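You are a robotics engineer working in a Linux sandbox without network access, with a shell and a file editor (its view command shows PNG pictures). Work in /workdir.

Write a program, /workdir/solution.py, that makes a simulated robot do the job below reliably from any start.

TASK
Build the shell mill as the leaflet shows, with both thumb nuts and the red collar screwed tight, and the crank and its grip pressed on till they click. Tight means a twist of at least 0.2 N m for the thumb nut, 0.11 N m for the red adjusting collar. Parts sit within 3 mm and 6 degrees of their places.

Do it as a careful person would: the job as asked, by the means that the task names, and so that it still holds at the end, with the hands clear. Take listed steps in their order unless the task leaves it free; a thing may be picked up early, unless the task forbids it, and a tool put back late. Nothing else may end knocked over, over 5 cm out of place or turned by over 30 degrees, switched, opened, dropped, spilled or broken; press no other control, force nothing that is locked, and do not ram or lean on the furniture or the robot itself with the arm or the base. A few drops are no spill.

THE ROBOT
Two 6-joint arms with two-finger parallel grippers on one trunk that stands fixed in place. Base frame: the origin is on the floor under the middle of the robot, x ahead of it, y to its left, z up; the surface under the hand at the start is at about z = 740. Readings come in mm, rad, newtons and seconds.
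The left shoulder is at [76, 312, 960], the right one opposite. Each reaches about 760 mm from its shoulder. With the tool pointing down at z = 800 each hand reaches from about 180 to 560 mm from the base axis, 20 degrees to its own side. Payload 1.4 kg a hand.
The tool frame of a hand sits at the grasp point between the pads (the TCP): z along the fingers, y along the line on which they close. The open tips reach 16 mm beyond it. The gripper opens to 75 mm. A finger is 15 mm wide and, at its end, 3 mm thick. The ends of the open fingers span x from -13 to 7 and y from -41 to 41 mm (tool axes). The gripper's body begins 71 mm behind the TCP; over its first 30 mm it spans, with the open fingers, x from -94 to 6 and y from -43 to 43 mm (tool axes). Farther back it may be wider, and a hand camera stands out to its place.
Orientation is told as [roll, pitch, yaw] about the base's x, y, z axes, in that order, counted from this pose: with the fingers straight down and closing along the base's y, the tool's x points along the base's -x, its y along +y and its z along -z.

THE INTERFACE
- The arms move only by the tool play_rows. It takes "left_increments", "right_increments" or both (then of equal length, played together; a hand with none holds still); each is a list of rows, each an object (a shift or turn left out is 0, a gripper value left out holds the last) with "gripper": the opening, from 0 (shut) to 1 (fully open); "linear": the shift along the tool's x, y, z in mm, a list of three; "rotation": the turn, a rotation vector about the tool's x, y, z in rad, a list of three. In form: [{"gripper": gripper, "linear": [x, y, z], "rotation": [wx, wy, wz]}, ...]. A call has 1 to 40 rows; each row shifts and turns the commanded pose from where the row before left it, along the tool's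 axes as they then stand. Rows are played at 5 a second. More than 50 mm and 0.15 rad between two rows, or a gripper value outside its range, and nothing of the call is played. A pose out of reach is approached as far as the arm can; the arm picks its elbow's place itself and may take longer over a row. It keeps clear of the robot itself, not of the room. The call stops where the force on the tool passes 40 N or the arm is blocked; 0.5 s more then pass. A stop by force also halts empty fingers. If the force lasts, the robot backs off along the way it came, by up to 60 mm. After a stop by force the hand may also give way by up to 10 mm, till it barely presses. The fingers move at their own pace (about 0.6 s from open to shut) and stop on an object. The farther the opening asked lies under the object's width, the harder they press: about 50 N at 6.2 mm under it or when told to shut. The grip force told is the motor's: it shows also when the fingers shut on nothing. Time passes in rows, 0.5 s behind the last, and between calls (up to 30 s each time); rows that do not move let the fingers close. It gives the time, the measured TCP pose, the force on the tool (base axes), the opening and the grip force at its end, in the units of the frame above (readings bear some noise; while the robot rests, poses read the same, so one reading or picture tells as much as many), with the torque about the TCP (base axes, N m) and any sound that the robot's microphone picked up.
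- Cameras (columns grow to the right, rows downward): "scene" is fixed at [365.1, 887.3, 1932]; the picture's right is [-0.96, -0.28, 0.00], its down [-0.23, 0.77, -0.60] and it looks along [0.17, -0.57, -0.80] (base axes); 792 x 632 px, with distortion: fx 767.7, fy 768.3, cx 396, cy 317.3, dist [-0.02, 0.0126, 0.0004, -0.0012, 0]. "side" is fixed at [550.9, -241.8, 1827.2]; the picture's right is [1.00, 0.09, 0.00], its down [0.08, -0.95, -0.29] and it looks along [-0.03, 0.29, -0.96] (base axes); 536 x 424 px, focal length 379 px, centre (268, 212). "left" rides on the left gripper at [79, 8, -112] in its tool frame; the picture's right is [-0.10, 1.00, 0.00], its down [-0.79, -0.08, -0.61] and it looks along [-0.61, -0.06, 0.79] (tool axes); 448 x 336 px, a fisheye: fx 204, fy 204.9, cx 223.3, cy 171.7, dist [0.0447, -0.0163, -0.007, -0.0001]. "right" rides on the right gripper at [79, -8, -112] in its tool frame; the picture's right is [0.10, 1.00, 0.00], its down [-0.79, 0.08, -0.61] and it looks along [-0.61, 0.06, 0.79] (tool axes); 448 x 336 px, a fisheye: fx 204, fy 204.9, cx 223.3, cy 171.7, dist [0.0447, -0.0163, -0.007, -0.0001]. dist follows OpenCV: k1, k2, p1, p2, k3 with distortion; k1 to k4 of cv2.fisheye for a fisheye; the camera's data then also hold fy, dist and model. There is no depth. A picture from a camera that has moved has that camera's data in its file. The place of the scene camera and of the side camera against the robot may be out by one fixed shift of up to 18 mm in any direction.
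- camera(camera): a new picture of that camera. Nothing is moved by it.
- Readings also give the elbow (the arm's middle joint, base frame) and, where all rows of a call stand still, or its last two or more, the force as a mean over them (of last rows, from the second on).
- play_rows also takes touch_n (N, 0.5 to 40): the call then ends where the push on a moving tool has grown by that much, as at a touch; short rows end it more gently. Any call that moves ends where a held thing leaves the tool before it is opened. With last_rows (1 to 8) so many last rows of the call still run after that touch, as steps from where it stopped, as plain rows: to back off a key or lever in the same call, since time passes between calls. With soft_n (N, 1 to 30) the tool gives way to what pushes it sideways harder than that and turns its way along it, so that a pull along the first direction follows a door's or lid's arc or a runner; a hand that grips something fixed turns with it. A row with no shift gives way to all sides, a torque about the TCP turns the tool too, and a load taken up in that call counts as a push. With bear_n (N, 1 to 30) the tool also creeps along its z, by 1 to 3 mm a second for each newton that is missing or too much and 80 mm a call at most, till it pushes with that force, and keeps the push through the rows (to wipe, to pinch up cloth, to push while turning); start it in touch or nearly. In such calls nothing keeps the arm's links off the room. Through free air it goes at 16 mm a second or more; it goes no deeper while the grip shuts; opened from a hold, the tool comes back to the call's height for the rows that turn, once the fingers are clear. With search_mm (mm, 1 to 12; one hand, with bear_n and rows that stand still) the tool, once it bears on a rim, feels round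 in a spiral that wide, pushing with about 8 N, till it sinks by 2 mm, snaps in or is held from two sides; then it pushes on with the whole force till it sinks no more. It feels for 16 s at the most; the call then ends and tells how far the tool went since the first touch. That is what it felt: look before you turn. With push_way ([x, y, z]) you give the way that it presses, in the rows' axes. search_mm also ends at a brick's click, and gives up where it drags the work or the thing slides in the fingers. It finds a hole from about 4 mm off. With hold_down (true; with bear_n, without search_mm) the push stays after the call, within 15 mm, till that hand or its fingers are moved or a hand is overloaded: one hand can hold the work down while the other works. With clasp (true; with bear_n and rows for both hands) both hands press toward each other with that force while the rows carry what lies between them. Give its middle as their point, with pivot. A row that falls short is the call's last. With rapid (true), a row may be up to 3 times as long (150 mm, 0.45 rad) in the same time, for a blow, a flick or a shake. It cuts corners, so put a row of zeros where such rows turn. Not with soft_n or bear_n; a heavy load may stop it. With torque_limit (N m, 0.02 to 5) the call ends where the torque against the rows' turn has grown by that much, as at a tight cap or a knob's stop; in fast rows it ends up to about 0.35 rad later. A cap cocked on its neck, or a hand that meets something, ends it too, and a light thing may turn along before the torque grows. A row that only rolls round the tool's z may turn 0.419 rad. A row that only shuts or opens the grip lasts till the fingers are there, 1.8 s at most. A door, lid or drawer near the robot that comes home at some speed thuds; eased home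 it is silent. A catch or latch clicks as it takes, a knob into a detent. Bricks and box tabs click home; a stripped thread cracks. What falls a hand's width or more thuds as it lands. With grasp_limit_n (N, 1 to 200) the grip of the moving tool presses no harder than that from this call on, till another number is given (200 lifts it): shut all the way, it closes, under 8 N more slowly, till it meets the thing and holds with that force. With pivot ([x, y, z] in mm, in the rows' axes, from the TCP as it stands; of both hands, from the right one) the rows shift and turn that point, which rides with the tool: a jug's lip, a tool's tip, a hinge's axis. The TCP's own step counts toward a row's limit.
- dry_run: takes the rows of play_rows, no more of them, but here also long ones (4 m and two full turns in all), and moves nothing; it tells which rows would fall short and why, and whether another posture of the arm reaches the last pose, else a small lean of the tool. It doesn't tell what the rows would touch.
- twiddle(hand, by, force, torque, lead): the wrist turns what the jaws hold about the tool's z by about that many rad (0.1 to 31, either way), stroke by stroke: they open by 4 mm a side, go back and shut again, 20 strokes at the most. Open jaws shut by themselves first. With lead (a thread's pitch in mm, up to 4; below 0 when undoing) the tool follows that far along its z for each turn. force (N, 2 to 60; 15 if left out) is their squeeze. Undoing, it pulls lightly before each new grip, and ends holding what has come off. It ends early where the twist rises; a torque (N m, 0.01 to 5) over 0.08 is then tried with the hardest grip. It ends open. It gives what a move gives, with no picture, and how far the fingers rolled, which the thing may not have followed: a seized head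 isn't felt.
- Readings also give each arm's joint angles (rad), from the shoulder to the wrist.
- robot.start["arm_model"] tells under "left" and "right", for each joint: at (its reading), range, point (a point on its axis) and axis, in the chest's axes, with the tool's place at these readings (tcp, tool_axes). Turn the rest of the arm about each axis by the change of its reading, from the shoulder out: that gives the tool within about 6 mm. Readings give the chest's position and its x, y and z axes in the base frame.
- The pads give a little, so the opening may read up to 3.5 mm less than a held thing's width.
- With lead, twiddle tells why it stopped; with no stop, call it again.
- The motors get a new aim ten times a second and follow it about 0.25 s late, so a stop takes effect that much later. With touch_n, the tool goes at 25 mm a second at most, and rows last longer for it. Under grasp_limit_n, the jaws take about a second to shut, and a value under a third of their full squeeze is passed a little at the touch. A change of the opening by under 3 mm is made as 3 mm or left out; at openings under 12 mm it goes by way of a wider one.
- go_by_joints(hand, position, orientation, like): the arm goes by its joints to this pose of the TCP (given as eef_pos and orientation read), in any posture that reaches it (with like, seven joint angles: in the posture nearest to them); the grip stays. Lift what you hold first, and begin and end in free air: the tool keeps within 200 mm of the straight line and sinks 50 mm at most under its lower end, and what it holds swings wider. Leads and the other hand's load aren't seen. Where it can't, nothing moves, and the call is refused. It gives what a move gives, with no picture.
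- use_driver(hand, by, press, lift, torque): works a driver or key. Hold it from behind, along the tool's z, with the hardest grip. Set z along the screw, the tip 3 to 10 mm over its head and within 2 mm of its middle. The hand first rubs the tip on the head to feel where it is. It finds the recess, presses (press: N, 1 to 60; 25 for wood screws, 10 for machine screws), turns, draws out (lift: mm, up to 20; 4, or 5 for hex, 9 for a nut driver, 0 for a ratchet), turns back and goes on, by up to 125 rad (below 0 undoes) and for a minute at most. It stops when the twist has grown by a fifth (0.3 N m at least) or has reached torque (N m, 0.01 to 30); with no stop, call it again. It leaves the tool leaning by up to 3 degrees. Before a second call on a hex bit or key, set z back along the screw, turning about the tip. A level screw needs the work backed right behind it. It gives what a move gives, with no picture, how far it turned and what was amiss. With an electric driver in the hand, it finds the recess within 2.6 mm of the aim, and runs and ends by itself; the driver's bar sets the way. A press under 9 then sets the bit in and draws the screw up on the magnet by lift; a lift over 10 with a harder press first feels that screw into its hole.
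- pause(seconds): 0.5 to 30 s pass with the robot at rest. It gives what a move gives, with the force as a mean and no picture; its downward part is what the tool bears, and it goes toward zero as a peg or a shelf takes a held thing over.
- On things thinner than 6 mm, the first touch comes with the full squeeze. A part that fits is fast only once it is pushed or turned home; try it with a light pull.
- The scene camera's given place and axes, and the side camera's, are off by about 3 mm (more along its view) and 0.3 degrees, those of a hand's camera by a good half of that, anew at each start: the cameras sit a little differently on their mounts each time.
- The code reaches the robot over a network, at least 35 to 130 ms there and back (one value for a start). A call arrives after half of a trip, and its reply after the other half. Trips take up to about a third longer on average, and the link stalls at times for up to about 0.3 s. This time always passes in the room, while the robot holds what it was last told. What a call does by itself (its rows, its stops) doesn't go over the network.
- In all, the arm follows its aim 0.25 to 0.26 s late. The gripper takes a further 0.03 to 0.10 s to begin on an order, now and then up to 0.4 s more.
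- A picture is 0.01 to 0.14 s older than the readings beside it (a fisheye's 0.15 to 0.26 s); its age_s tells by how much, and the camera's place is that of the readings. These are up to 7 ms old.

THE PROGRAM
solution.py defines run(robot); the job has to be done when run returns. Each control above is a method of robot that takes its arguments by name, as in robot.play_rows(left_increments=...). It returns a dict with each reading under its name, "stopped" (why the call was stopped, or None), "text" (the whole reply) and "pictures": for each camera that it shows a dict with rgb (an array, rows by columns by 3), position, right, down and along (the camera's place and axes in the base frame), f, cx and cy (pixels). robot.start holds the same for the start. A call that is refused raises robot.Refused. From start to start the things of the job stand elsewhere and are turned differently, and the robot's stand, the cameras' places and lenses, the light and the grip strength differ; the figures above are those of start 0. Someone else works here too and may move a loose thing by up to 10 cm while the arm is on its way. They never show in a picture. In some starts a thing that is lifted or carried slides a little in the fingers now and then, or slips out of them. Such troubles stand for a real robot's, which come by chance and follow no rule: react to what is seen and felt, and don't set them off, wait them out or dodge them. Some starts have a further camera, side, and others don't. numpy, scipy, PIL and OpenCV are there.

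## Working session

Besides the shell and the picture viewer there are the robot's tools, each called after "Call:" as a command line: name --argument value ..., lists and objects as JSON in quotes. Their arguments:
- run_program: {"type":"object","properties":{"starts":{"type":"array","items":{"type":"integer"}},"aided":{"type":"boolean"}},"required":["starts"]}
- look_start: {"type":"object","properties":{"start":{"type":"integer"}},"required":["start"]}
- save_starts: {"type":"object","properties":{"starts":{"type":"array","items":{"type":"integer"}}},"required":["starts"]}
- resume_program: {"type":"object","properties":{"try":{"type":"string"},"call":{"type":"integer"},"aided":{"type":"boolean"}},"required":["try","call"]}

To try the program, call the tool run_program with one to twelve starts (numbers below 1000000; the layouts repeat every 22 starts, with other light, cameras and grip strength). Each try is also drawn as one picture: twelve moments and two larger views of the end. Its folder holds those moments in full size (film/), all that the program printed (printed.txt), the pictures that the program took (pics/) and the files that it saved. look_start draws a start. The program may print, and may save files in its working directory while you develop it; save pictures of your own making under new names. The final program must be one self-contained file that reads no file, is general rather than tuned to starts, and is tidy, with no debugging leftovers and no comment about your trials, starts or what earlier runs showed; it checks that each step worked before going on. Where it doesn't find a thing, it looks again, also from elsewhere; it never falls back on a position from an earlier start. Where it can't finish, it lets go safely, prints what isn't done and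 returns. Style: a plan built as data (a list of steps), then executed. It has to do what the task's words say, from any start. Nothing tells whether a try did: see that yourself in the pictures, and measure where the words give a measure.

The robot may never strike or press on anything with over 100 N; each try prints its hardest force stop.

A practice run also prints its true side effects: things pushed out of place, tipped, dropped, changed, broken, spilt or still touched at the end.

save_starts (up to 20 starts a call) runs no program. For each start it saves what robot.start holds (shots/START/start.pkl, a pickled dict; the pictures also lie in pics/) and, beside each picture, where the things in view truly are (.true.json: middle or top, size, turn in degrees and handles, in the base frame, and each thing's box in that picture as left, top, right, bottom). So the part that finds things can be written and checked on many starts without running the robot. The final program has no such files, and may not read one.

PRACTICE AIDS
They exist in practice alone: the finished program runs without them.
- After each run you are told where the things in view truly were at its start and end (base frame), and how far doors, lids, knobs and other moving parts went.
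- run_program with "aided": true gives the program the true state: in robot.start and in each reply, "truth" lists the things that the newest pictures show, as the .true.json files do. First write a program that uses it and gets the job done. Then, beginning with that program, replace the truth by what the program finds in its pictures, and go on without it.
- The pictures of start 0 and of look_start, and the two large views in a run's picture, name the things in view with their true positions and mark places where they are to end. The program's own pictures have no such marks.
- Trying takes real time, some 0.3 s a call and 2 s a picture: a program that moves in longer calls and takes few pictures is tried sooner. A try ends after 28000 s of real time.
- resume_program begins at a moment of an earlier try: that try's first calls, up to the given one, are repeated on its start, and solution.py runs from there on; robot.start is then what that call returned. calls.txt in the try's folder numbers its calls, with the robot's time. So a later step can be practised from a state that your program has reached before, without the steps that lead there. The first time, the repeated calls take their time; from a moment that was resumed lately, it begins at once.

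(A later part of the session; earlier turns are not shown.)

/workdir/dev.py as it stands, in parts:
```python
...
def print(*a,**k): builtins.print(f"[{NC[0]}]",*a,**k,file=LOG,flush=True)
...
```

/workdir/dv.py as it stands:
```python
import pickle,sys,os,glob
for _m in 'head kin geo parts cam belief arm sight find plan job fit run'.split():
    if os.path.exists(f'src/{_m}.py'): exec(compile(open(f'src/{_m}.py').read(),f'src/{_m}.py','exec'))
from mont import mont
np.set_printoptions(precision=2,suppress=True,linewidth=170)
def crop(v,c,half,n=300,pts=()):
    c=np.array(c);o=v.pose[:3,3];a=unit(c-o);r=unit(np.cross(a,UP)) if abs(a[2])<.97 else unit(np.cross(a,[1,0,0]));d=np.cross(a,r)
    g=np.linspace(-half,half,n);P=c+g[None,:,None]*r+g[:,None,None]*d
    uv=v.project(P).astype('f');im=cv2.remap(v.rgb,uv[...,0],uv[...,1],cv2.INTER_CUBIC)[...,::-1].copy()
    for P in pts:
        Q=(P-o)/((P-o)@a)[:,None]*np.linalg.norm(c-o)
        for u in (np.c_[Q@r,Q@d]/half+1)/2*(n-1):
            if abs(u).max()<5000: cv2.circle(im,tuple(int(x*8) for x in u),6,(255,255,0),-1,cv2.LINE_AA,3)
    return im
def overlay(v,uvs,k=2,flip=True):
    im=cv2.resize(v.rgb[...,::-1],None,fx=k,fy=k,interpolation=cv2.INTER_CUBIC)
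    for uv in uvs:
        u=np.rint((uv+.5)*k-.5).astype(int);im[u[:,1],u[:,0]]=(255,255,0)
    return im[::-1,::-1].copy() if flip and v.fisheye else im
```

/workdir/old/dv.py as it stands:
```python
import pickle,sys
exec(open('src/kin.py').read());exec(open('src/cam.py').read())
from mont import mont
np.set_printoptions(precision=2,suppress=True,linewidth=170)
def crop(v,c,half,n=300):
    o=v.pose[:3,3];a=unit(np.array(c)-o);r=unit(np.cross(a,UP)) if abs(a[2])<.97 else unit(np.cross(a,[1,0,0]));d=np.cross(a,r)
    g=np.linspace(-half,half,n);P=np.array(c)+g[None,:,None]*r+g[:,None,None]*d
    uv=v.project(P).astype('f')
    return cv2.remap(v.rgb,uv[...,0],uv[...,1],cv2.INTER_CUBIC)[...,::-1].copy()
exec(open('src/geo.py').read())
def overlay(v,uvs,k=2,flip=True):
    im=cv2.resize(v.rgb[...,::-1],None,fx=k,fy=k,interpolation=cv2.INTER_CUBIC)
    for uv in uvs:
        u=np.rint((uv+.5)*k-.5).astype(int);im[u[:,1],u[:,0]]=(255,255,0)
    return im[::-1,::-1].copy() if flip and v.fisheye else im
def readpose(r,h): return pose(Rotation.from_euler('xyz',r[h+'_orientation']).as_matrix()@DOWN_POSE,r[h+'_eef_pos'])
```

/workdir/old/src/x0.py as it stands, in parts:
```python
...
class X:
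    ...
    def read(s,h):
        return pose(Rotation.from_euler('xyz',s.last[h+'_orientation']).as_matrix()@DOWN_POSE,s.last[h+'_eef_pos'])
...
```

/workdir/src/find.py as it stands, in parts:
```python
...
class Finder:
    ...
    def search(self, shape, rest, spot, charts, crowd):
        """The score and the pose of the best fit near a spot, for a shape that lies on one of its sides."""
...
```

```bash
cd /workdir && cat L.sh; ./L.sh 036_start38 95 260 | cut -c1-170 | head -120
```

```text
#!/bin/sh
awk -F'[][]' -v a=$2 -v b=$3 '$2>=a && $2<=b' runs/$1/log.txt | grep -vE "CHECKP|   at |STOPPED|${4:-track|hover}" | cut -c1-130
[101]   confirm drawer 0.39
[101]   route drawer cost 7.2 n 1 checked 2
[101]   move right (5, 39.5, 27) from [  71. -173.   21.] h85 p40 to [-73.  -0.  12.] h-0 p40 short 0.0 cpu 0.3
[107]   grasp miss [2.23 0.23 1.09]
[108]   gap 4.2 5 59.1
[117]   gate miss [-3.61  2.    1.23] [ 0.56 -0.5   0.09]
[121]   gate miss [-5.47 -0.88 -1.52] [-0.18  0.17  0.03]
[125]   gate miss [-6.52 -0.61 -0.85] [0.12 0.28 0.14]
[126]   sink [-6.74 -2.19 -1.92] [-0.12  0.87 -0.11]
[127]   bore [-6.3   0.52 -0.56]
[128]   sink [-5.64 -1.23 -1.93] [-0.22  0.87 -0.61]
[132]   gate miss [-2.23  2.7   1.79] [ 0.7  -0.43 -0.19]
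[136]   gate miss [-2.76  1.68  0.14] [ 0.54 -0.27 -0.24]
[137]   sink [-6.14 -2.09 -2.45] [-0.36  0.65 -0.24]
[138]   bore [-6.06 -0.41 -1.37]
[139]   sink [-7.24 -1.62 -2.  ] [-0.19  1.15 -0.14]
[143]   gate miss [-2.82  2.19  0.85] [ 0.48 -0.29 -0.09]
[147]   gate miss [-3.24  1.29  0.81] [ 0.34 -0.14  0.05]
[148]   sink [-7.51 -3.87 -1.45] [-0.76  1.08 -0.01]
[149]   bore [-6.36  0.95 -0.4 ]
[150]   sink [-7.15 -2.91 -1.83] [-0.52  1.06 -0.16]
[154]   gate miss [-4.21  1.86 -0.69] [ 0.21 -0.3  -0.15]
[155]   sink [-6.24 -2.04 -2.12] [-0.32  0.76 -0.19]
[156]   bore [-6.33  0.18 -1.59]
[157]   sink [-6.74 -2.12 -1.59] [-0.42  1.18 -0.11]
[159] Setback: the drawer doesn't go on
[174]   confirm drawer 0.37
[174]   route drawer cost 5.9 n 1 checked 2
[174]   move right (5, 39.5, 27) from [-105. -361.   23.] h-90 p51 to [-74.  -0.  12.] h-0 p50 short 0.0 cpu 0.3
[180]   grasp miss [ 0.19  0.02 -0.07]
[181]   gap 4.2 5 59.2
[190]   gate miss [-4.56  0.48 -0.1 ] [ 0.   -1.22  0.1 ]
[191]   sink [-7.42 -2.89 -2.51] [-0.51  1.09  0.23]
[192]   bore [-6.57 -0.14 -0.88]
[193]   sink [-7.22 -3.36 -2.26] [-0.53  1.27 -0.14]
[197]   gate miss [-5.14  0.86  0.16] [ 0.32 -0.35  0.05]
[198]   sink [-6.84 -3.96 -2.04] [-0.8  1.   0. ]
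[199]   bore [-6.54  0.01 -1.4 ]
[200]   sink [-5.86 -2.9  -2.68] [-0.34  0.51 -0.35]
[204]   gate miss [-6.07 -0.35 -0.52] [0.03 0.08 0.01]
[205]   sink [-6.19 -3.34 -2.6 ] [-0.66  0.72 -0.41]
[206]   bore [-6.45 -1.74 -2.22]
[207]   sink [-5.83 -3.46 -3.03] [-0.36  0.5  -0.23]
[211]   gate miss [-5.34 -0.96 -1.27] [-0.05  0.34  0.08]
[212]   sink [-6.64 -2.16 -1.77] [-0.3   0.63  0.03]
[213]   bore [-6.5   0.39 -1.  ]
[214]   sink [-6.11 -1.56 -2.22] [-0.17  0.52 -0.3 ]
[218]   gate miss [-3.95  1.55  0.69] [ 0.46 -0.43  0.01]
[219]   sink [-6.27 -2.72 -2.7 ] [-0.49  0.56 -0.34]
[220]   bore [-6.08 -1.67 -1.46]
[221]   sink [-6.33 -2.82 -2.43] [-0.39  0.69 -0.25]
[225]   gate miss [-4.85  0.82 -1.01] [ 0.14 -0.35 -0.02]
[226]   sink [-6.6  -3.62 -2.66] [-0.61  0.66 -0.11]
[227]   bore [-6.35 -0.28 -1.4 ]
[228]   sink [-6.17 -2.59 -2.86] [-0.1   0.6  -0.43]
[232]   gate miss [-4.61  0.06 -0.61] [-0.15 -0.11 -0.16]
[233]   sink [-6.04 -2.12 -2.21] [-0.59  0.58 -0.37]
[234]   bore [-5.99 -1.43 -1.04]
[235]   sink [-6.05 -2.33 -2.04] [-0.56  0.83 -0.27]
[239]   gate miss [-4.97  1.97 -0.12] [ 0.34 -0.33  0.23]
[240]   sink [-7.38 -3.27 -2.18] [-0.93  0.93 -0.2 ]
[241]   bore [-7.79 -0.36 -1.72]
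[242]   sink [-6.38 -2.69 -2.67] [-0.57  0.6  -0.25]
[244] Setback: the drawer doesn't go on
[259]   confirm drawer 0.02
```

```bash
cd /workdir && ./L.sh 036_start38 259 440 | cut -c1-150 | awk 'NR<14 || NR>38' | head -70; cat sh.py | head -30; python3 sh.py 036_start38 189,190,196,197,203,204 70 330 1
```

```text
[259]   confirm drawer 0.02
[263] found drawer:0.50
[265]   confirm drawer 0.42
[265]   route drawer cost 4.0 n 1 checked 2
[265]   move right (5, 39.5, 27) from [-172.  106.   22.] h90 p50 to [-74.   0.  12.] h-0 p50 short 0.0 cpu 0.4
[272]   grasp miss [ 0.36 -0.49 -1.49]
[273]   grasp miss [0.8  0.62 0.25]
[274]   gap 4.2 5 59.3
[283]   gate miss [-2.65  0.44 -2.09] [ 0.54 -1.28 -0.04]
[287]   gate miss [-3.89  1.21  1.86] [ 0.47 -0.19 -0.08]
[291]   gate miss [-3.65  0.88  1.62] [ 0.39 -0.65 -0.22]
[295]   gate miss [-3.93  0.37  1.57] [ 0.26 -0.2  -0.1 ]
[296]   sink [-5.06 -1.4  -1.85] [-0.27  0.4  -0.36]
[365]   bore [-8.97 -1.52 -1.77]
[366]   sink [ 0.98 -0.07  0.51] [-0.03 -0.13 -0.02]
[368]   sink [ 2.02 -0.47  0.95] [-0.1  -0.25 -0.01]
[368]   lowered [-71.46  -0.17  13.45] short 0.0
[376]   confirm drawer 0.45
[376]   route drawer cost 2.9 n 1 checked 2
[376]   move right (-54, 0, 24) from [-71.   1.  30.] h0 p60 to [-19.   0.   8.] h-1 p60 short 0.0 cpu 0.3
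[382]   grasp miss [-0.16  0.11 -0.6 ]
[383]   gap 20.8 22 59.4
[388]   sink [-6.94 -2.8  -0.94] [-0.32  0.46 -0.17]
[389]   bore [-7.29 -1.17  0.04]
[390]   sink [-6.52 -3.01 -0.68] [-0.45  0.33 -0.28]
[395]   seated [-18.83  -0.23   8.71] [-0.02 -0.31 -0.3 ] 0.68
[398]   confirm foot 0.68
[398]   route foot cost 13.2 n 2 checked 5
[398]   move left (0, 0, 16.3) from [ 62. 139.  10.] h86 p-20 to [-206.  149.    0.] h-50 p-20 short 0.0 cpu 2.4
[404]   grasp miss [1.18 0.06 1.28]
[405]   gap 20.8 22 57.9
[417]   confirm foot 0.56
[417] Setback: no grasp brings the foot to its place
[424]   confirm foot 0.51
[424]   route foot cost 6.7 n 1 checked 2
[424]   move right (0, 0, 16.3) from [-205.  148.   10.] h60 p55 to [-0. -0. 58.] h-0 p55 short 6.0 cpu 1.5
[431]   grasp miss [ 0.02 -0.78 -1.37]
[432]   grasp miss [0.37 0.53 0.66]
[433]   gap 19.5 22 59.7
# sh.py run calls(a-b,c) [half] [n] [overlay] [focus]
from dv import *
import json
def rundir(r): return f'runs/{r}' if os.path.isdir(f'runs/{r}') else sorted(glob.glob(f'runs/{r}*'))[-1]
def views(r):
    d=rundir(r);R=pickle.load(open(d+'/rec.pkl','rb'));F=[f for f in sorted(glob.glob(d+'/pics/*.png'),key=lambda f:int(os.path.basename(f).split('_')[0])) if not os.path.basename(f).startswith('000')]
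    return list(zip(R,F[len(F)-len(R):]))
def getv(rec,f):
    J=json.load(open(f[:-3]+'json'));J['rgb']=cv2.imread(f)[...,::-1];v=View(rec['name'],J);v.pose=rec['pose']
    v.hands=[x for t,g in rec['tools'].values() for x in[(PALM.shape,t)]+[(FINGER.shape,t@pose(np.diag([1,s,1]),[0,s*g/2,0])) for s in(-1,1)]];return v
def shape(n): return MILL.shape if n=='base' else SOCKETS.shape if n=='sockets' else KINDS[n.split()[-1]].shape
if __name__=='__main__':
    a=sys.argv[1:]+[None]*5;half=float(a[2] or 35);n=int(a[3] or 220);ov=int(a[4] or 1);ims=[];lb=[]
    if os.path.exists('v/a.jpg'): os.remove('v/a.jpg')
    rg=[[int(x) for x in p.split('-')] for p in a[1].split(',')]
    for rec,f in views(a[0]):
        if not any(r[0]<=rec['call']<=r[-1] for r in rg): continue
        v=getv(rec,f);T=rec['things'];fo=a[5] or rec['focus']
        if half==0: ims.append(v.rgb[::-1,::-1,::-1].copy());lb.append(f"{rec['call']}{rec['name'][0]}");continue
        c=apply(T[fo],shape(fo).middle) if fo in T else c if fo[0].isalpha() else apply(T['base'],eval(fo))
        for o in ([0,1] if ov==2 else [ov]):
            pts=[Sight(v,shape(k),p,v.hands+[(shape(j),q) for j,q in T.items() if j!=k]).points for k,p in T.items() if norm(apply(p,shape(k).middle)-c)<150] if o else []
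            ims.append(crop(v,c,half,n,pts));lb.append(f"{rec['call']}{rec['name'][0]}")
    if os.path.exists('v/a.jpg'): os.remove('v/a.jpg')
    mont(ims,'v/a.jpg',1800//ims[0].shape[1],1,lb)
```

View /workdir/v/a.jpg

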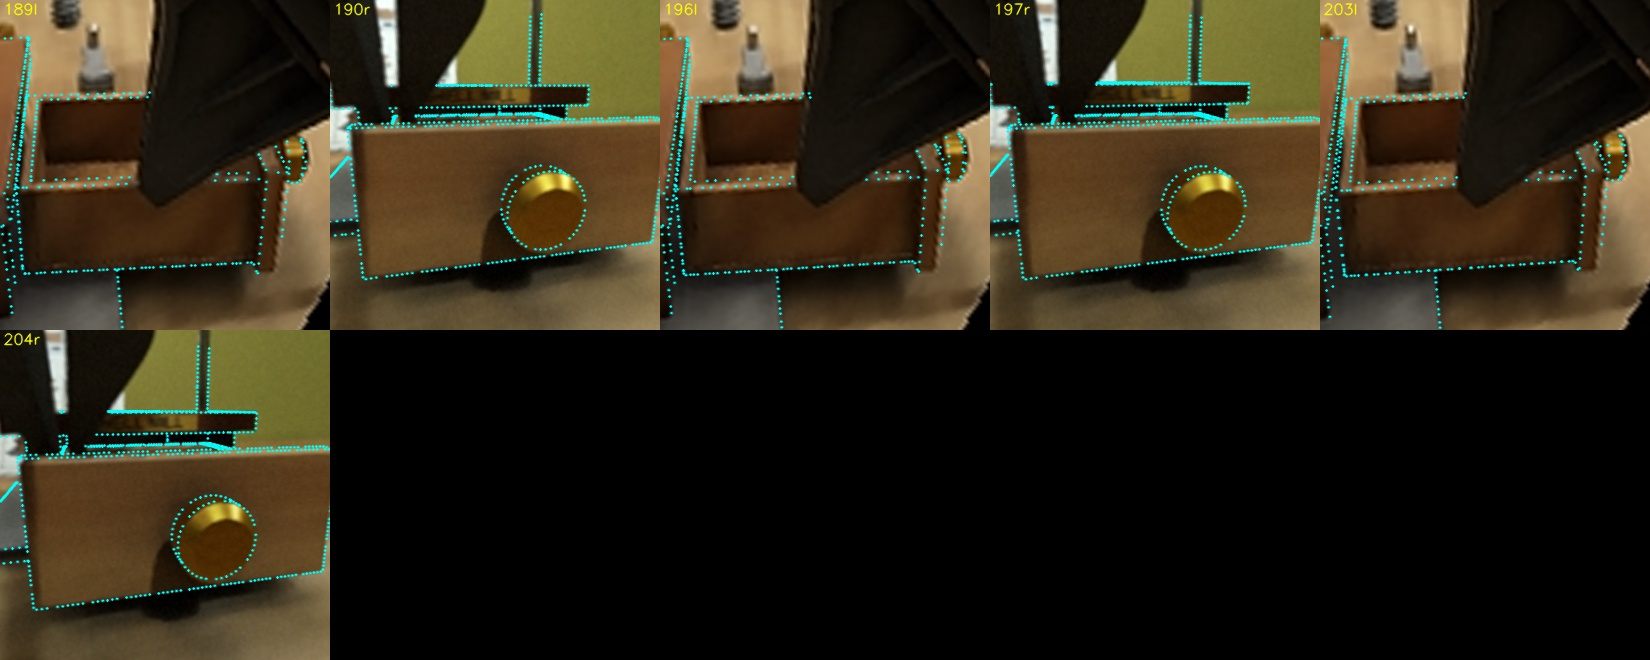

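```bash
cd /workdir && cat src/parts.py; ./L.sh 036_start38 296 366 | cut -c1-150
```

```text
# ---------------------------------------------------------------- the kit
# A part's frame has its origin in the middle of its underside and its long axis along y.
# The mill's frame lies under the spindle's socket, on the board's top; the board's frame is where the mill's is at first.

BOARD = np.array([[-235.0, -441.0], [85.0, 441.0]])
PLATE = np.array([[-89.0, -90.0], [65.0, 90.0]])
BOARD_THICKNESS, PLATE_THICKNESS = 9.0, 7.0
STUD_Y, STUD_TOP = 58.0, 188.0
LEAFLET_LEAN = 0.42
CUP = (-73.0, -74.0)
HOLDERS = {"spindle": (25.0, 145.0, 0.0), "brush": (-15.0, 370.0, 0.0)}


def tube(paint, inner, outer, bottom, top, at=(0.0, 0.0, 0.0)):
    return Lathe(paint, [(inner, bottom), (outer, bottom), (outer, top), (inner, top)], at)


def ears(paint, root, bottom, top):
    """Two arms with the lugs that go over the studs."""
    return [solid for s in (-1, 1) for solid in (block(paint, (-8, 8), (s * root, s * 52), (bottom, top)),
                                                 tube(paint, 4.5, 10.5, bottom, top, (0, s * STUD_Y, 0)))]


@dataclass
class Bite:
    """Where the jaws may take a part: a point between them, the width there, and the headings that fit.

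    graze is how far the finger tips may ride up on the part as they shut."""
    point: tuple
    width: float
    headings: tuple = tuple(range(0, 360, 10))
    cost: float = 0.0
    depth: float = 5.5
    graze: float = 0.0

    def tools(self, heading, pitch):
        """Tool poses in the part's frame, with the finger tips a depth beyond the point."""
        anchor = np.stack([3.2 * abs(np.sin(2 * pitch)), 0 * pitch, 0 * pitch + 16 - self.depth], -1)
        return pose(attitude(heading, pitch), self.point) @ pose(position=-anchor)


@dataclass(eq=False)
class Kind:
    """A kind of part: its solids, how often it repeats in a turn (0 if round), its mass in kg and its bites."""
    solids: list
    repeats: int
    mass: float = 0.0
    bites: list = field(default_factory=list)
    step: float = 1.5

    @cached_property
    def shape(self):
        return Shape(self.solids, self.step)

    @cached_property
    def likenesses(self):
        """The turns that leave the part as it is."""
        count = self.repeats or 36
        return pose(yawed(2 * math.pi * np.arange(count) / count))

    @cached_property
    def rests(self):
        """The attitudes in which the part lies still on a level top, the upright one first."""
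        planes, centre = ConvexHull(self.shape.skin).equations, self.shape.skin.mean(0)
        depths = planes[:, :3] @ centre + planes[:, 3]
        feet = centre - depths[:, None] * planes[:, :3]
        steady = (feet @ planes[:, :3].T + planes[:, 3]).max(1) < 1e-3
        downs = [-UP]
        for down in planes[steady, :3][np.argsort(-depths[steady])]:
            if (self.likenesses[:, :3, :3] @ down @ np.transpose(downs)).max() < (0.9 if self.repeats else 0.8):
                downs.append(down)
        return [turn([0, math.acos(np.clip(-z, -1, 1)), 0]) @ yawed(-math.atan2(y + 0.0, x + 0.0) * (self.repeats > 0))
                for x, y, z in downs]


MILL = Kind([
    block("grey", *PLATE.T, (0, PLATE_THICKNESS)), block("brown", (-54, 54), (-74, 74), (56, 68)),
    *[block("brown", (-49.5, 50), (s * 44, s * 62), (7, 56)) for s in (-1, 1)],
    *[Lathe("steel", [(0, 68), (4, 68), (4, STUD_TOP - 4), (2, STUD_TOP), (0, STUD_TOP)], (0, s * STUD_Y, 0))
      for s in (-1, 1)],
    tube("grey", 6.5, 11, 7, 29, (*CUP, 0)), tube("dark", 0, 24, 68, 68.2), tube("grey", 8, 12, 68, 68.4)], 1)
SOCKETS = Kind([tube("brown", 4.5, 12, 0, 16, HOLDERS["spindle"]), tube("brown", 6.5, 14.5, 0, 20, HOLDERS["brush"])], 1)
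PLANK = Kind([block("board", *BOARD.T, (-BOARD_THICKNESS, 0))], 1, step=12.0)

KINDS = {
    "drawer": Kind([
        block("wood", (-39, -31), (-50, 50), (0, 45)), block("wood", (-31, 59), (-42, 42), (0, 4)),
        *[block("wood", (-31, 59), (s * 37, s * 42), (0, 38)) for s in (-1, 1)],
        block("wood", (54, 59), (-42, 42), (0, 38)),
        Lathe("brass", [(0, 0), (4, 0), (4, 12), (11, 12), (11, 18), (8, 20), (0, 20)], (-39, 0, 24),
              turn([0, -math.pi / 2, 0]))], 1, 0.1,
        [Bite((-54, 0, 24), 22, (0,), depth=10), *[Bite((5, s * 39.5, 27), 5, (0, 180), 1.0) for s in (-1, 1)],
         *[Bite((-35, s * 26, 35), 8, (90, 270), 2.0) for s in (-1, 1)], Bite((56.5, 0, 26), 5, (90, 270), 2.0)]),
    "foot": Kind([Lathe("brass", [(0, 0), (6.5, 0), (7.7, 1.2), (7.7, 10), (11, 10), (11, 20), (6, 20), (4.3, 18),
                                  (4.3, 3), (0, 3)])], 0, 0.04, [Bite((0, 0, 16.3), 22)]),
    "spindle": Kind([Lathe("steel", [(0, 0), (2.5, 0), (4, 2), (4, 17), (8, 17), (8, 20), (4, 20), (4, 143), (2, 146),
                                     (0, 146)])], 0, 0.065,
                    [Bite((0, 0, 82), 8, depth=12), Bite((0, 0, 72), 8, cost=2.0, depth=3.5),
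                     Bite((0, 0, 131), 8, cost=1.5, depth=10)]),
    "sweeper": Kind([tube("orange", 4.3, 9, 0, 12),
                     *[block("orange", (-1.4, 1.4), (s * 8, s * 22), (0, 8)) for s in (-1, 1)]], 2, 0.005,
                    [Bite((0, 0, 8.7), 18), Bite((0, 0, 8.5), 44, (0, 180), 1.0),
                     *[Bite(yawed(h * DEGREE) @ (0, s * 6, 4), 30, (h, h + 180), 6.0, depth=3.5, graze=5)
                       for h in (-20, 20) for s in (-1, 1)]]),
    "cone": Kind([Lathe("steel", [(4.3, 0), (18, 0), (18, 7), (11, 24), (4.3, 24)])], 0, 0.125,
                 [Bite((0, 0, 8.3), 36)]),
    "worm": Kind([Lathe("grey", [(4.3, 0), (9, 0), (9, 2), (11.3, 4), (11.3, 20), (9, 22), (9, 24), (4.3, 24)])],
                 0, 0.05, [Bite((0, 0, 11), 23)]),
    "housing": Kind([tube("green", 25, 30, 0, 32), *ears("green", 27, 0, 12)], 2, 0.24, [Bite((0, 0, 21), 60)]),
    "ring": Kind([Lathe("steel", [(20, 0), (23.4, 0), (24.6, 6), (29, 6), (29, 26), (18, 26), (15, 20)])], 0, 0.26,
                 [Bite((0, 0, 17.5), 58)]),
    "hopper": Kind([Lathe("green", [(18, 0), (24, 0), (24.2, 3), (41, 31), (41, 40), (38, 40), (38, 32), (18, 3)]),
                    *ears("green", 39, 29, 40)], 2, 0.08,
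                   [*[Bite((0, s * STUD_Y, 32), 21) for s in (-1, 1)],
                    *[Bite((0, s * 53.2, 39.5), 30.5, (0, 180), 1.5) for s in (-1, 1)]]),
    "guard": Kind([tube("yellow", 4.4, 8, 0, 14), tube("yellow", 25, 28, 0, 3),
                   *[block("yellow", (-1.2, 1.2), (7, 26), (0, 3), k * math.pi / 3) for k in range(6)]], 6, 0.01,
                  [Bite((0, 0, 11.5), 16)]),
    "bridge": Kind([Lathe("grey", [(8, 0), (12.5, 0), (12.5, 10), (12, 10), (12, 20), (8, 20)]),
                    *ears("grey", 9, 0, 10)], 2, 0.16, [Bite((0, 0, 18.5), 24)]),
    "top": Kind([Lathe("white", [(4.3, 0), (7.5, 0), (7.5, 14), (12, 14), (12, 23), (4.3, 23)])], 0, 0.01,
                [Bite((0, 0, 19.7), 24)]),
    "nut": Kind([Lathe("brass", [(4.3, 0), (8.5, 0), (8.5, 4), (13.8, 4), (13.8, 14), (4.3, 14)])], 0, 0.045,
                [Bite((0, 0, 9.5), 27.6)]),
    "collar": Kind([Lathe("red", [(12.5, 0), (19, 0), (19, 22), (4.7, 22), (4.7, 19), (12.5, 19)])], 0, 0.02,
                   [Bite((0, 0, 12), 38)]),
    "crank": Kind([Lathe("grey", [(4.2, 0), (11, 0), (11, 16), (9.5, 18), (0, 18), (0, 12), (4.2, 12)]),
                   block("grey", (-7, 7), (-82, -9), (0.4, 5.5)),
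                   Lathe("steel", [(0, 5.5), (4, 5.5), (4, 20), (2.5, 22), (0, 22)], (0, -73.5, 0))], 1, 0.1,
                  [Bite((0, 0, 13.8), 22)]),
    "grip": Kind([Lathe("wood", [(4.2, 0), (10, 0), (10.5, 15), (13.7, 22), (13, 30), (5, 34), (0, 34), (0, 17),
                                 (4.2, 17)])], 0, 0.01, [Bite((0, 0, 23), 27.4)]),
    "brush": Kind([tube("blue", 0, 6, 0, 58), Lathe("steel", [(0, 58), (6.4, 58), (6.4, 70), (9, 90), (0, 90)])],
                  0, 0.02, [Bite((0, 0, 40), 12, depth=10), Bite((0, 0, 35), 12, cost=2.0, depth=4)]),
}

# The hand, in the tool's frame; a finger's inner face lies in y = 0.
FINGER_SECTIONS = [[(x, y, z) for x in (back, 7) for y in (inner, outer)] for z, back, inner, outer in (
    (16, -7, 0, 1.2), (-12, -26, 0.3, 6), (-42, -55, 2, 18.5), (-58, -94, 0, 24), (-71, -94, 0, 24))]
FINGER = Kind([Hull("dark", a + b) for a, b in zip(FINGER_SECTIONS, FINGER_SECTIONS[1:])], 1)
FINGER_RIM = np.vstack([*np.linspace(FINGER_SECTIONS[0], FINGER_SECTIONS[1], 5), *FINGER_SECTIONS[2:]])
FINGER_BOUNDS = np.array(list(itertools.product((-94, -60, -26, 7), (-1, 1), (-71, -42, -13, 16))), float)
PALM = Kind([block("dark", (-94, 7), (-50, 50), (-100, -55)), tube("dark", 0, 32, -200, -100, (-CRANKED, 0, 0))],
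            1, step=8.0)

[296]   sink [-5.06 -1.4  -1.85] [-0.27  0.4  -0.36]
[297]   bore [-5.24 -0.74 -0.72]
[298]   sink [-5.19 -1.48 -1.35] [-0.28  0.65 -0.41]
[302]   gate miss [-2.98  2.51  2.9 ] [ 0.65 -0.57 -0.17]
[306]   gate miss [-3.94  1.51  0.68] [ 0.45 -0.09 -0.04]
[307]   sink [-5.67 -2.17 -2.1 ] [-0.24  0.56 -0.24]
[308]   bore [-5.81 -0.01 -0.36]
[309]   sink [-5.43 -1.61 -1.71] [-0.1   0.54 -0.36]
[313]   gate miss [-4.86  1.32 -0.23] [ 0.22 -0.15 -0.14]
[314]   sink [-5.07 -1.99 -1.72] [-0.12  0.23 -0.34]
[315]   bore [-4.89 -1.1  -0.84]
[316]   sink [-4.97 -1.98 -1.72] [-0.11  0.41 -0.32]
[320]   gate miss [-4.54  0.51 -0.3 ] [ 0.29 -0.22 -0.19]
[321]   sink [-6.1  -3.51 -2.44] [-0.57  0.86 -0.26]
[322]   bore [-6.23 -1.25 -1.51]
[323]   sink [-5.46 -3.2  -2.69] [-0.41  0.61 -0.3 ]
[325] Setback: the drawer doesn't go on
[340]   confirm drawer 0.36
[340]   route drawer cost 3.1 n 1 checked 2
[340]   move right (5, -39.5, 27) from [-156.  158.   23.] h46 p50 to [-74.   0.  12.] h-1 p50 short 0.0 cpu 0.4
[347]   grasp miss [1.47 1.87 2.15]
[348]   grasp miss [-0.79 -1.1  -0.77]
[350]   gap 4.2 5 58.7
[359]   gate miss [-5.49 -1.36 -1.13] [-0.58  0.26  0.1 ]
[363]   gate miss [-5.39 -0.66 -0.95] [-0.18 -0.22  0.02]
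[364]   sink [-8.19 -4.43 -3.31] [-0.88  0.89 -0.16]
[365]   bore [-8.97 -1.52 -1.77]
[366]   sink [ 0.98 -0.07  0.51] [-0.03 -0.13 -0.02]
```

```bash
cd /workdir && cat > g1.py <<'E'
import glob,re,sys
for d in sorted(glob.glob('runs/02[6-9]_*')+glob.glob('runs/03*')):
    try: L=open(d+'/log.txt').read()
    except: continue
    m=re.search(r'CHECKPOINT 0 .*?CHECKPOINT [12] ',L,re.S)
    if not m: continue
    out=[]
    for l in m.group(0).split('\n'):
        if 'lowered' in l: break
        v=re.search(r'\] +(gate miss|sink|bore|move) +(.*)',l)
        if not v: continue
        if v[1]=='move': out.append(v[2][0]+re.search(r'\(.*?\)',v[2])[0].replace(' ',''));continue
        x=[float(t) for t in re.search(r'\[(.*?)\]',v[2])[1].split()]
        if v[1]!='bore': out.append(v[1][0]+'%.0f,%.1f'%(x[0],x[1]))
    print(d[5:],' '.join(out[:11]))
E
python3 g1.py
```

```text
028_start0 l(0,0,9.5) r(-54,0,24) g-5,-1.7 g-4,-0.4 s0,-0.2 s0,-0.8
028_start1 l(5,39.5,27) g-5,1.9 g-4,0.8 s0,0.6 s-1,0.7
028_start12 l(0,0,9.5) r(-54,0,24) g-4,1.3 g-6,-0.9 s-6,1.0 s-6,-0.6 g-5,0.4 s-1,-1.1 s-2,-1.6
028_start4 l(0,0,16.3) r(-54,0,24) g-3,1.0 g-4,-0.5 s-1,0.4 s1,0.7
028_start5 r(0,0,16.3) r(-54,0,24) g-5,-0.5 s-0,0.5 s2,0.5
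028_start7 r(0,0,16.3) r(-54,0,24) r(-54,0,24) g-5,0.1 s-3,-1.0 s-0,-0.6
029_start10 l(0,0,16.3) r(5,-39.5,27) g-5,-2.3 g-4,0.2 s-1,-1.2 s0,-0.7
029_start18 l(0,0,9.5) r(56.5,0,26) r(-54,0,24) g-5,0.4 s-6,0.6 s-6,-0.3 g-4,1.1 s-3,-1.1 s-1,0.4
029_start2 r(0,0,16.3) r(0,0,19.7) r(-35,26,35) r(-54,0,24) g-5,-0.3 g-8,-1.6 g-6,0.3 s1,0.7 s-2,-0.8
029_start21 r(0,0,19.7) r(5,-39.5,27) l(-54,0,24) g-4,-3.2 g-6,0.3 s-1,1.3 s-1,0.9
030_start10 l(0,0,16.3) r(5,-39.5,27) g-7,-4.0 g-6,-1.9 g-4,-0.5 s-1,-1.4 s1,-0.1
030_start11 r(5,-39.5,27) g-5,-1.2 g-3,0.8 s-6,-2.1 s-6,-0.9 g-6,0.4 s-2,-0.6 s-1,-1.0
030_start15 r(0,0,16.3) r(-54,0,24) g-5,-1.4 g-6,0.0 s-6,0.2 s-6,-1.1 g-5,0.0 s-5,-0.4 s-5,-0.9 g-5,0.7 s-1,-1.2
030_start16 r(0,0,9.5) r(5,39.5,27) g-2,2.1 g-6,-0.7 s-7,-4.2 s-6,-2.1 g-6,0.6 s-7,-2.0 s-7,-2.0 g-5,-0.0 s0,0.5
030_start18 r(0,0,9.5) r(5,-39.5,27) l(-54,0,24) g-5,-0.1 s-7,4.6 s1,0.0 s-1,1.0
030_start21 l(0,0,19.7) r(5,-39.5,27) l(-54,0,24) g-4,2.3 g-5,1.1 s-7,4.1 s-7,3.5 g-6,-0.8 s-6,3.4 s1,-0.3 s0,0.4
030_start3 r(0,0,9.5) r(-35,-26,35) g-9,-3.4 g-5,-1.4 s-9,-2.8 s-2,0.4 s-2,0.4
030_start9 r(0,0,9.5) r(5,39.5,27) r(5,39.5,27) g-5,1.2 s-6,0.0 s-6,0.1 g-6,-1.0 s-6,-3.1 s-5,-1.4 g-5,-0.2 s-2,-0.4
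036_start23 l(5,39.5,27) g-5,0.2 s-0,1.1 s-0,1.0
036_start24 r(0,0,16.3) l(0,0,19.7) r(-35,26,35) r(-54,0,24) g-6,-0.1 s-2,-0.7 s-1,-0.6
036_start28 r(0,0,9.5) r(-35,-26,35) g-4,2.2 g-5,1.1 s-1,0.2 s-1,0.5
036_start29 r(0,0,16.3) r(-54,0,24) g-5,0.3 s-6,0.3 s-6,0.5 g-6,-0.3 s-6,0.1 s-7,-1.0 g-5,-0.6 s-1,-0.6 s0,0.3
036_start30 l(0,0,9.5) r(5,-39.5,27) l(5,-39.5,27) g-5,1.9 g-4,-0.8 s-1,-0.2 s-0,-0.2
036_start35 l(0,0,19.7) r(0,0,9.5) r(-35,26,35) r(-54,0,24) g-8,-1.6 g-5,1.1 g-5,0.6 s0,0.7 s1,0.6
036_start36 r(-54,0,24) r(5,-39.5,27) g-5,0.0 g-7,-2.5 g-6,-0.8 s-0,-0.5 s-1,-1.0
036_start37 l(0,0,16.3) r(-54,0,24) g-6,-1.9 g-5,0.1 g-5,-0.1 g-6,-0.4 s1,0.8 s1,0.7
036_start38 r(0,0,9.5) r(5,39.5,27) g-4,2.0 g-5,-0.9 g-7,-0.6 s-7,-2.2 s-6,-1.2 g-2,2.7 g-3,1.7 s-6,-2.1 s-7,-1.6
036_start39 r(-54,0,24) g-9,-1.6 g-5,-1.8 g-5,-0.7 s-6,0.4 s-6,-1.1 g-5,-1.1 s1,-0.2 s1,0.4
```

```bash
cd /workdir && ./L.sh 036_start23 1105 1175 xxx | cut -c1-150; echo; ./L.sh 036_start24 200 240 xxx | cut -c1-150; grep -A1 Setback runs/036_start23/log.txt | cut -c1-200
```

```text
[1105]   track 0.11 slid 0.0 0.0
[1105]   track 0.47 slid 4.4 4.1 WIDE
[1105]   swing 3.6 [  0.52  -1.05 196.42]
[1108]   track 0.50 slid 0.3 0.3
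[1108]   swing 0.7 [  0.87  -0.72 196.29]
[1112]   seated [  0.67  -0.52 196.5 ] [ 0.7  -0.32  0.77] 0.53
[1116]   confirm brush 0.5
[1116]   route brush cost 5.3 n 1 checked 2
[1116]   move left (0, 0, 40) from [-16. 372.  45.] h120 p-20 to [-73. -74.   8.] h-140 p-20 short 0.0 cpu 2.3
[1119]   hover 0.20
[1121]   hover 0.06
[1122]   grasp miss [-1.39 -1.74 -3.53]
[1123]   grasp miss [-1.4 -0.4 -3.2]
[1125]   gap 10.5 12 55.7
[1127]   track 0.70 slid 0.1 0.3
[1132]   track 0.55 slid 0.6 0.3
[1135]   track 0.60 slid 0.4 0.2
[1135]   gate miss [ 2.53 -1.48 10.55] [-0.35 -1.03  0.02]
[1138]   track 0.54 slid 0.1 0.1
[1138]   gate miss [ 0.71 -0.05  8.17] [-0.01 -0.5   0.08]
[1140]   sink [ 1.04 -0.71  2.96] [-0.02 -0.38  0.02]
[1142]   sink [ 0.65 -0.9   1.73] [ 0.02 -0.11  0.01]
[1142]   lowered [-72.36 -74.91   9.73] short 0.0
[1146]   seated [-73.97 -72.29   8.09] [-0.39 -0.54  0.  ] 0.35
[1147] Setback: the left arm finds no clear way
[1156]   confirm grip 0.66
[1156]   route grip cost 2.1 n 1 checked 2
[1156]   move left (0, 0, 23) from [-234.  -97.   17.] h-122 p40 to [ -0. -74. 205.] h-50 p40 short 0.0 cpu 0.4
[1159]   hover 0.47
[1161]   hover 0.32
[1162]   grasp miss [ 1.23 -1.58  1.52]
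[1163]   grasp miss [ 2.5  -2.38  1.55]
[1165]   gap 25.9 27.4 56.6
[1167]   track 0.29 slid 0.9 0.7
[1171]   track 0.40 slid 0.4 0.7
[1171]   guide 0.65 [  0.64  -0.69 196.29]
[1174]   track 0.34 slid 0.2 0.5
[1174]   guide 0.60 [  0.75  -0.75 196.34]
[1174]   gate miss [-2.2   0.81  2.93] [-0.44 -0.37 -0.07]

[201]   track 0.69 slid 0.2 0.2
[205]   track 0.63 slid 0.3 0.4
[208]   track 0.63 slid 0.3 0.1
[208]   gate miss [ 0.77 -0.91  7.02] [0.13 0.   0.02]
[209]   sink [ 1.13  0.95 11.84] [ 0.31 -0.27  0.1 ]
[210]   bore [-1.76 -3.48  5.48]
[211]   sink [1.08 0.37 1.32] [ 0.1  -0.18 -0.11]
[212]   sink [1.02 0.55 1.22] [ 0.14 -0.18 -0.02]
[212]   lowered [ 24.92 146.14   1.22] short 0.0
[216]   seated [ 24.45 146.29  -3.29] [0.26 0.03 0.  ] 0.61
[216] Setback: the spindle doesn't sit in its place
[232]   on mill [0.48 0.47 0.43 0.4  0.4  0.36 0.35 0.36]
[232]   found [ 24.74 146.     0.21] [ 0.09 -0.16 -0.03] False
[234]   confirm foot 0.63
[234]   route foot cost 7.0 n 1 checked 2
[234]   move right (0, 0, 16.3) from [-155. -122.   10.] h30 p55 to [-0.  0. 58.] h-0 p55 short 6.0 cpu 1.0
[237]   hover 0.51
[239]   hover 0.42
[240]   grasp miss [ 0.85  0.67 -0.1 ]
[570] Setback: the top doesn't go on
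[570]    at perform lower bring insert pass_gate
--
[1147] Setback: the left arm finds no clear way
[1147]    at perform press lower bring fetch confirm close_ups shut_jaws park travel
```

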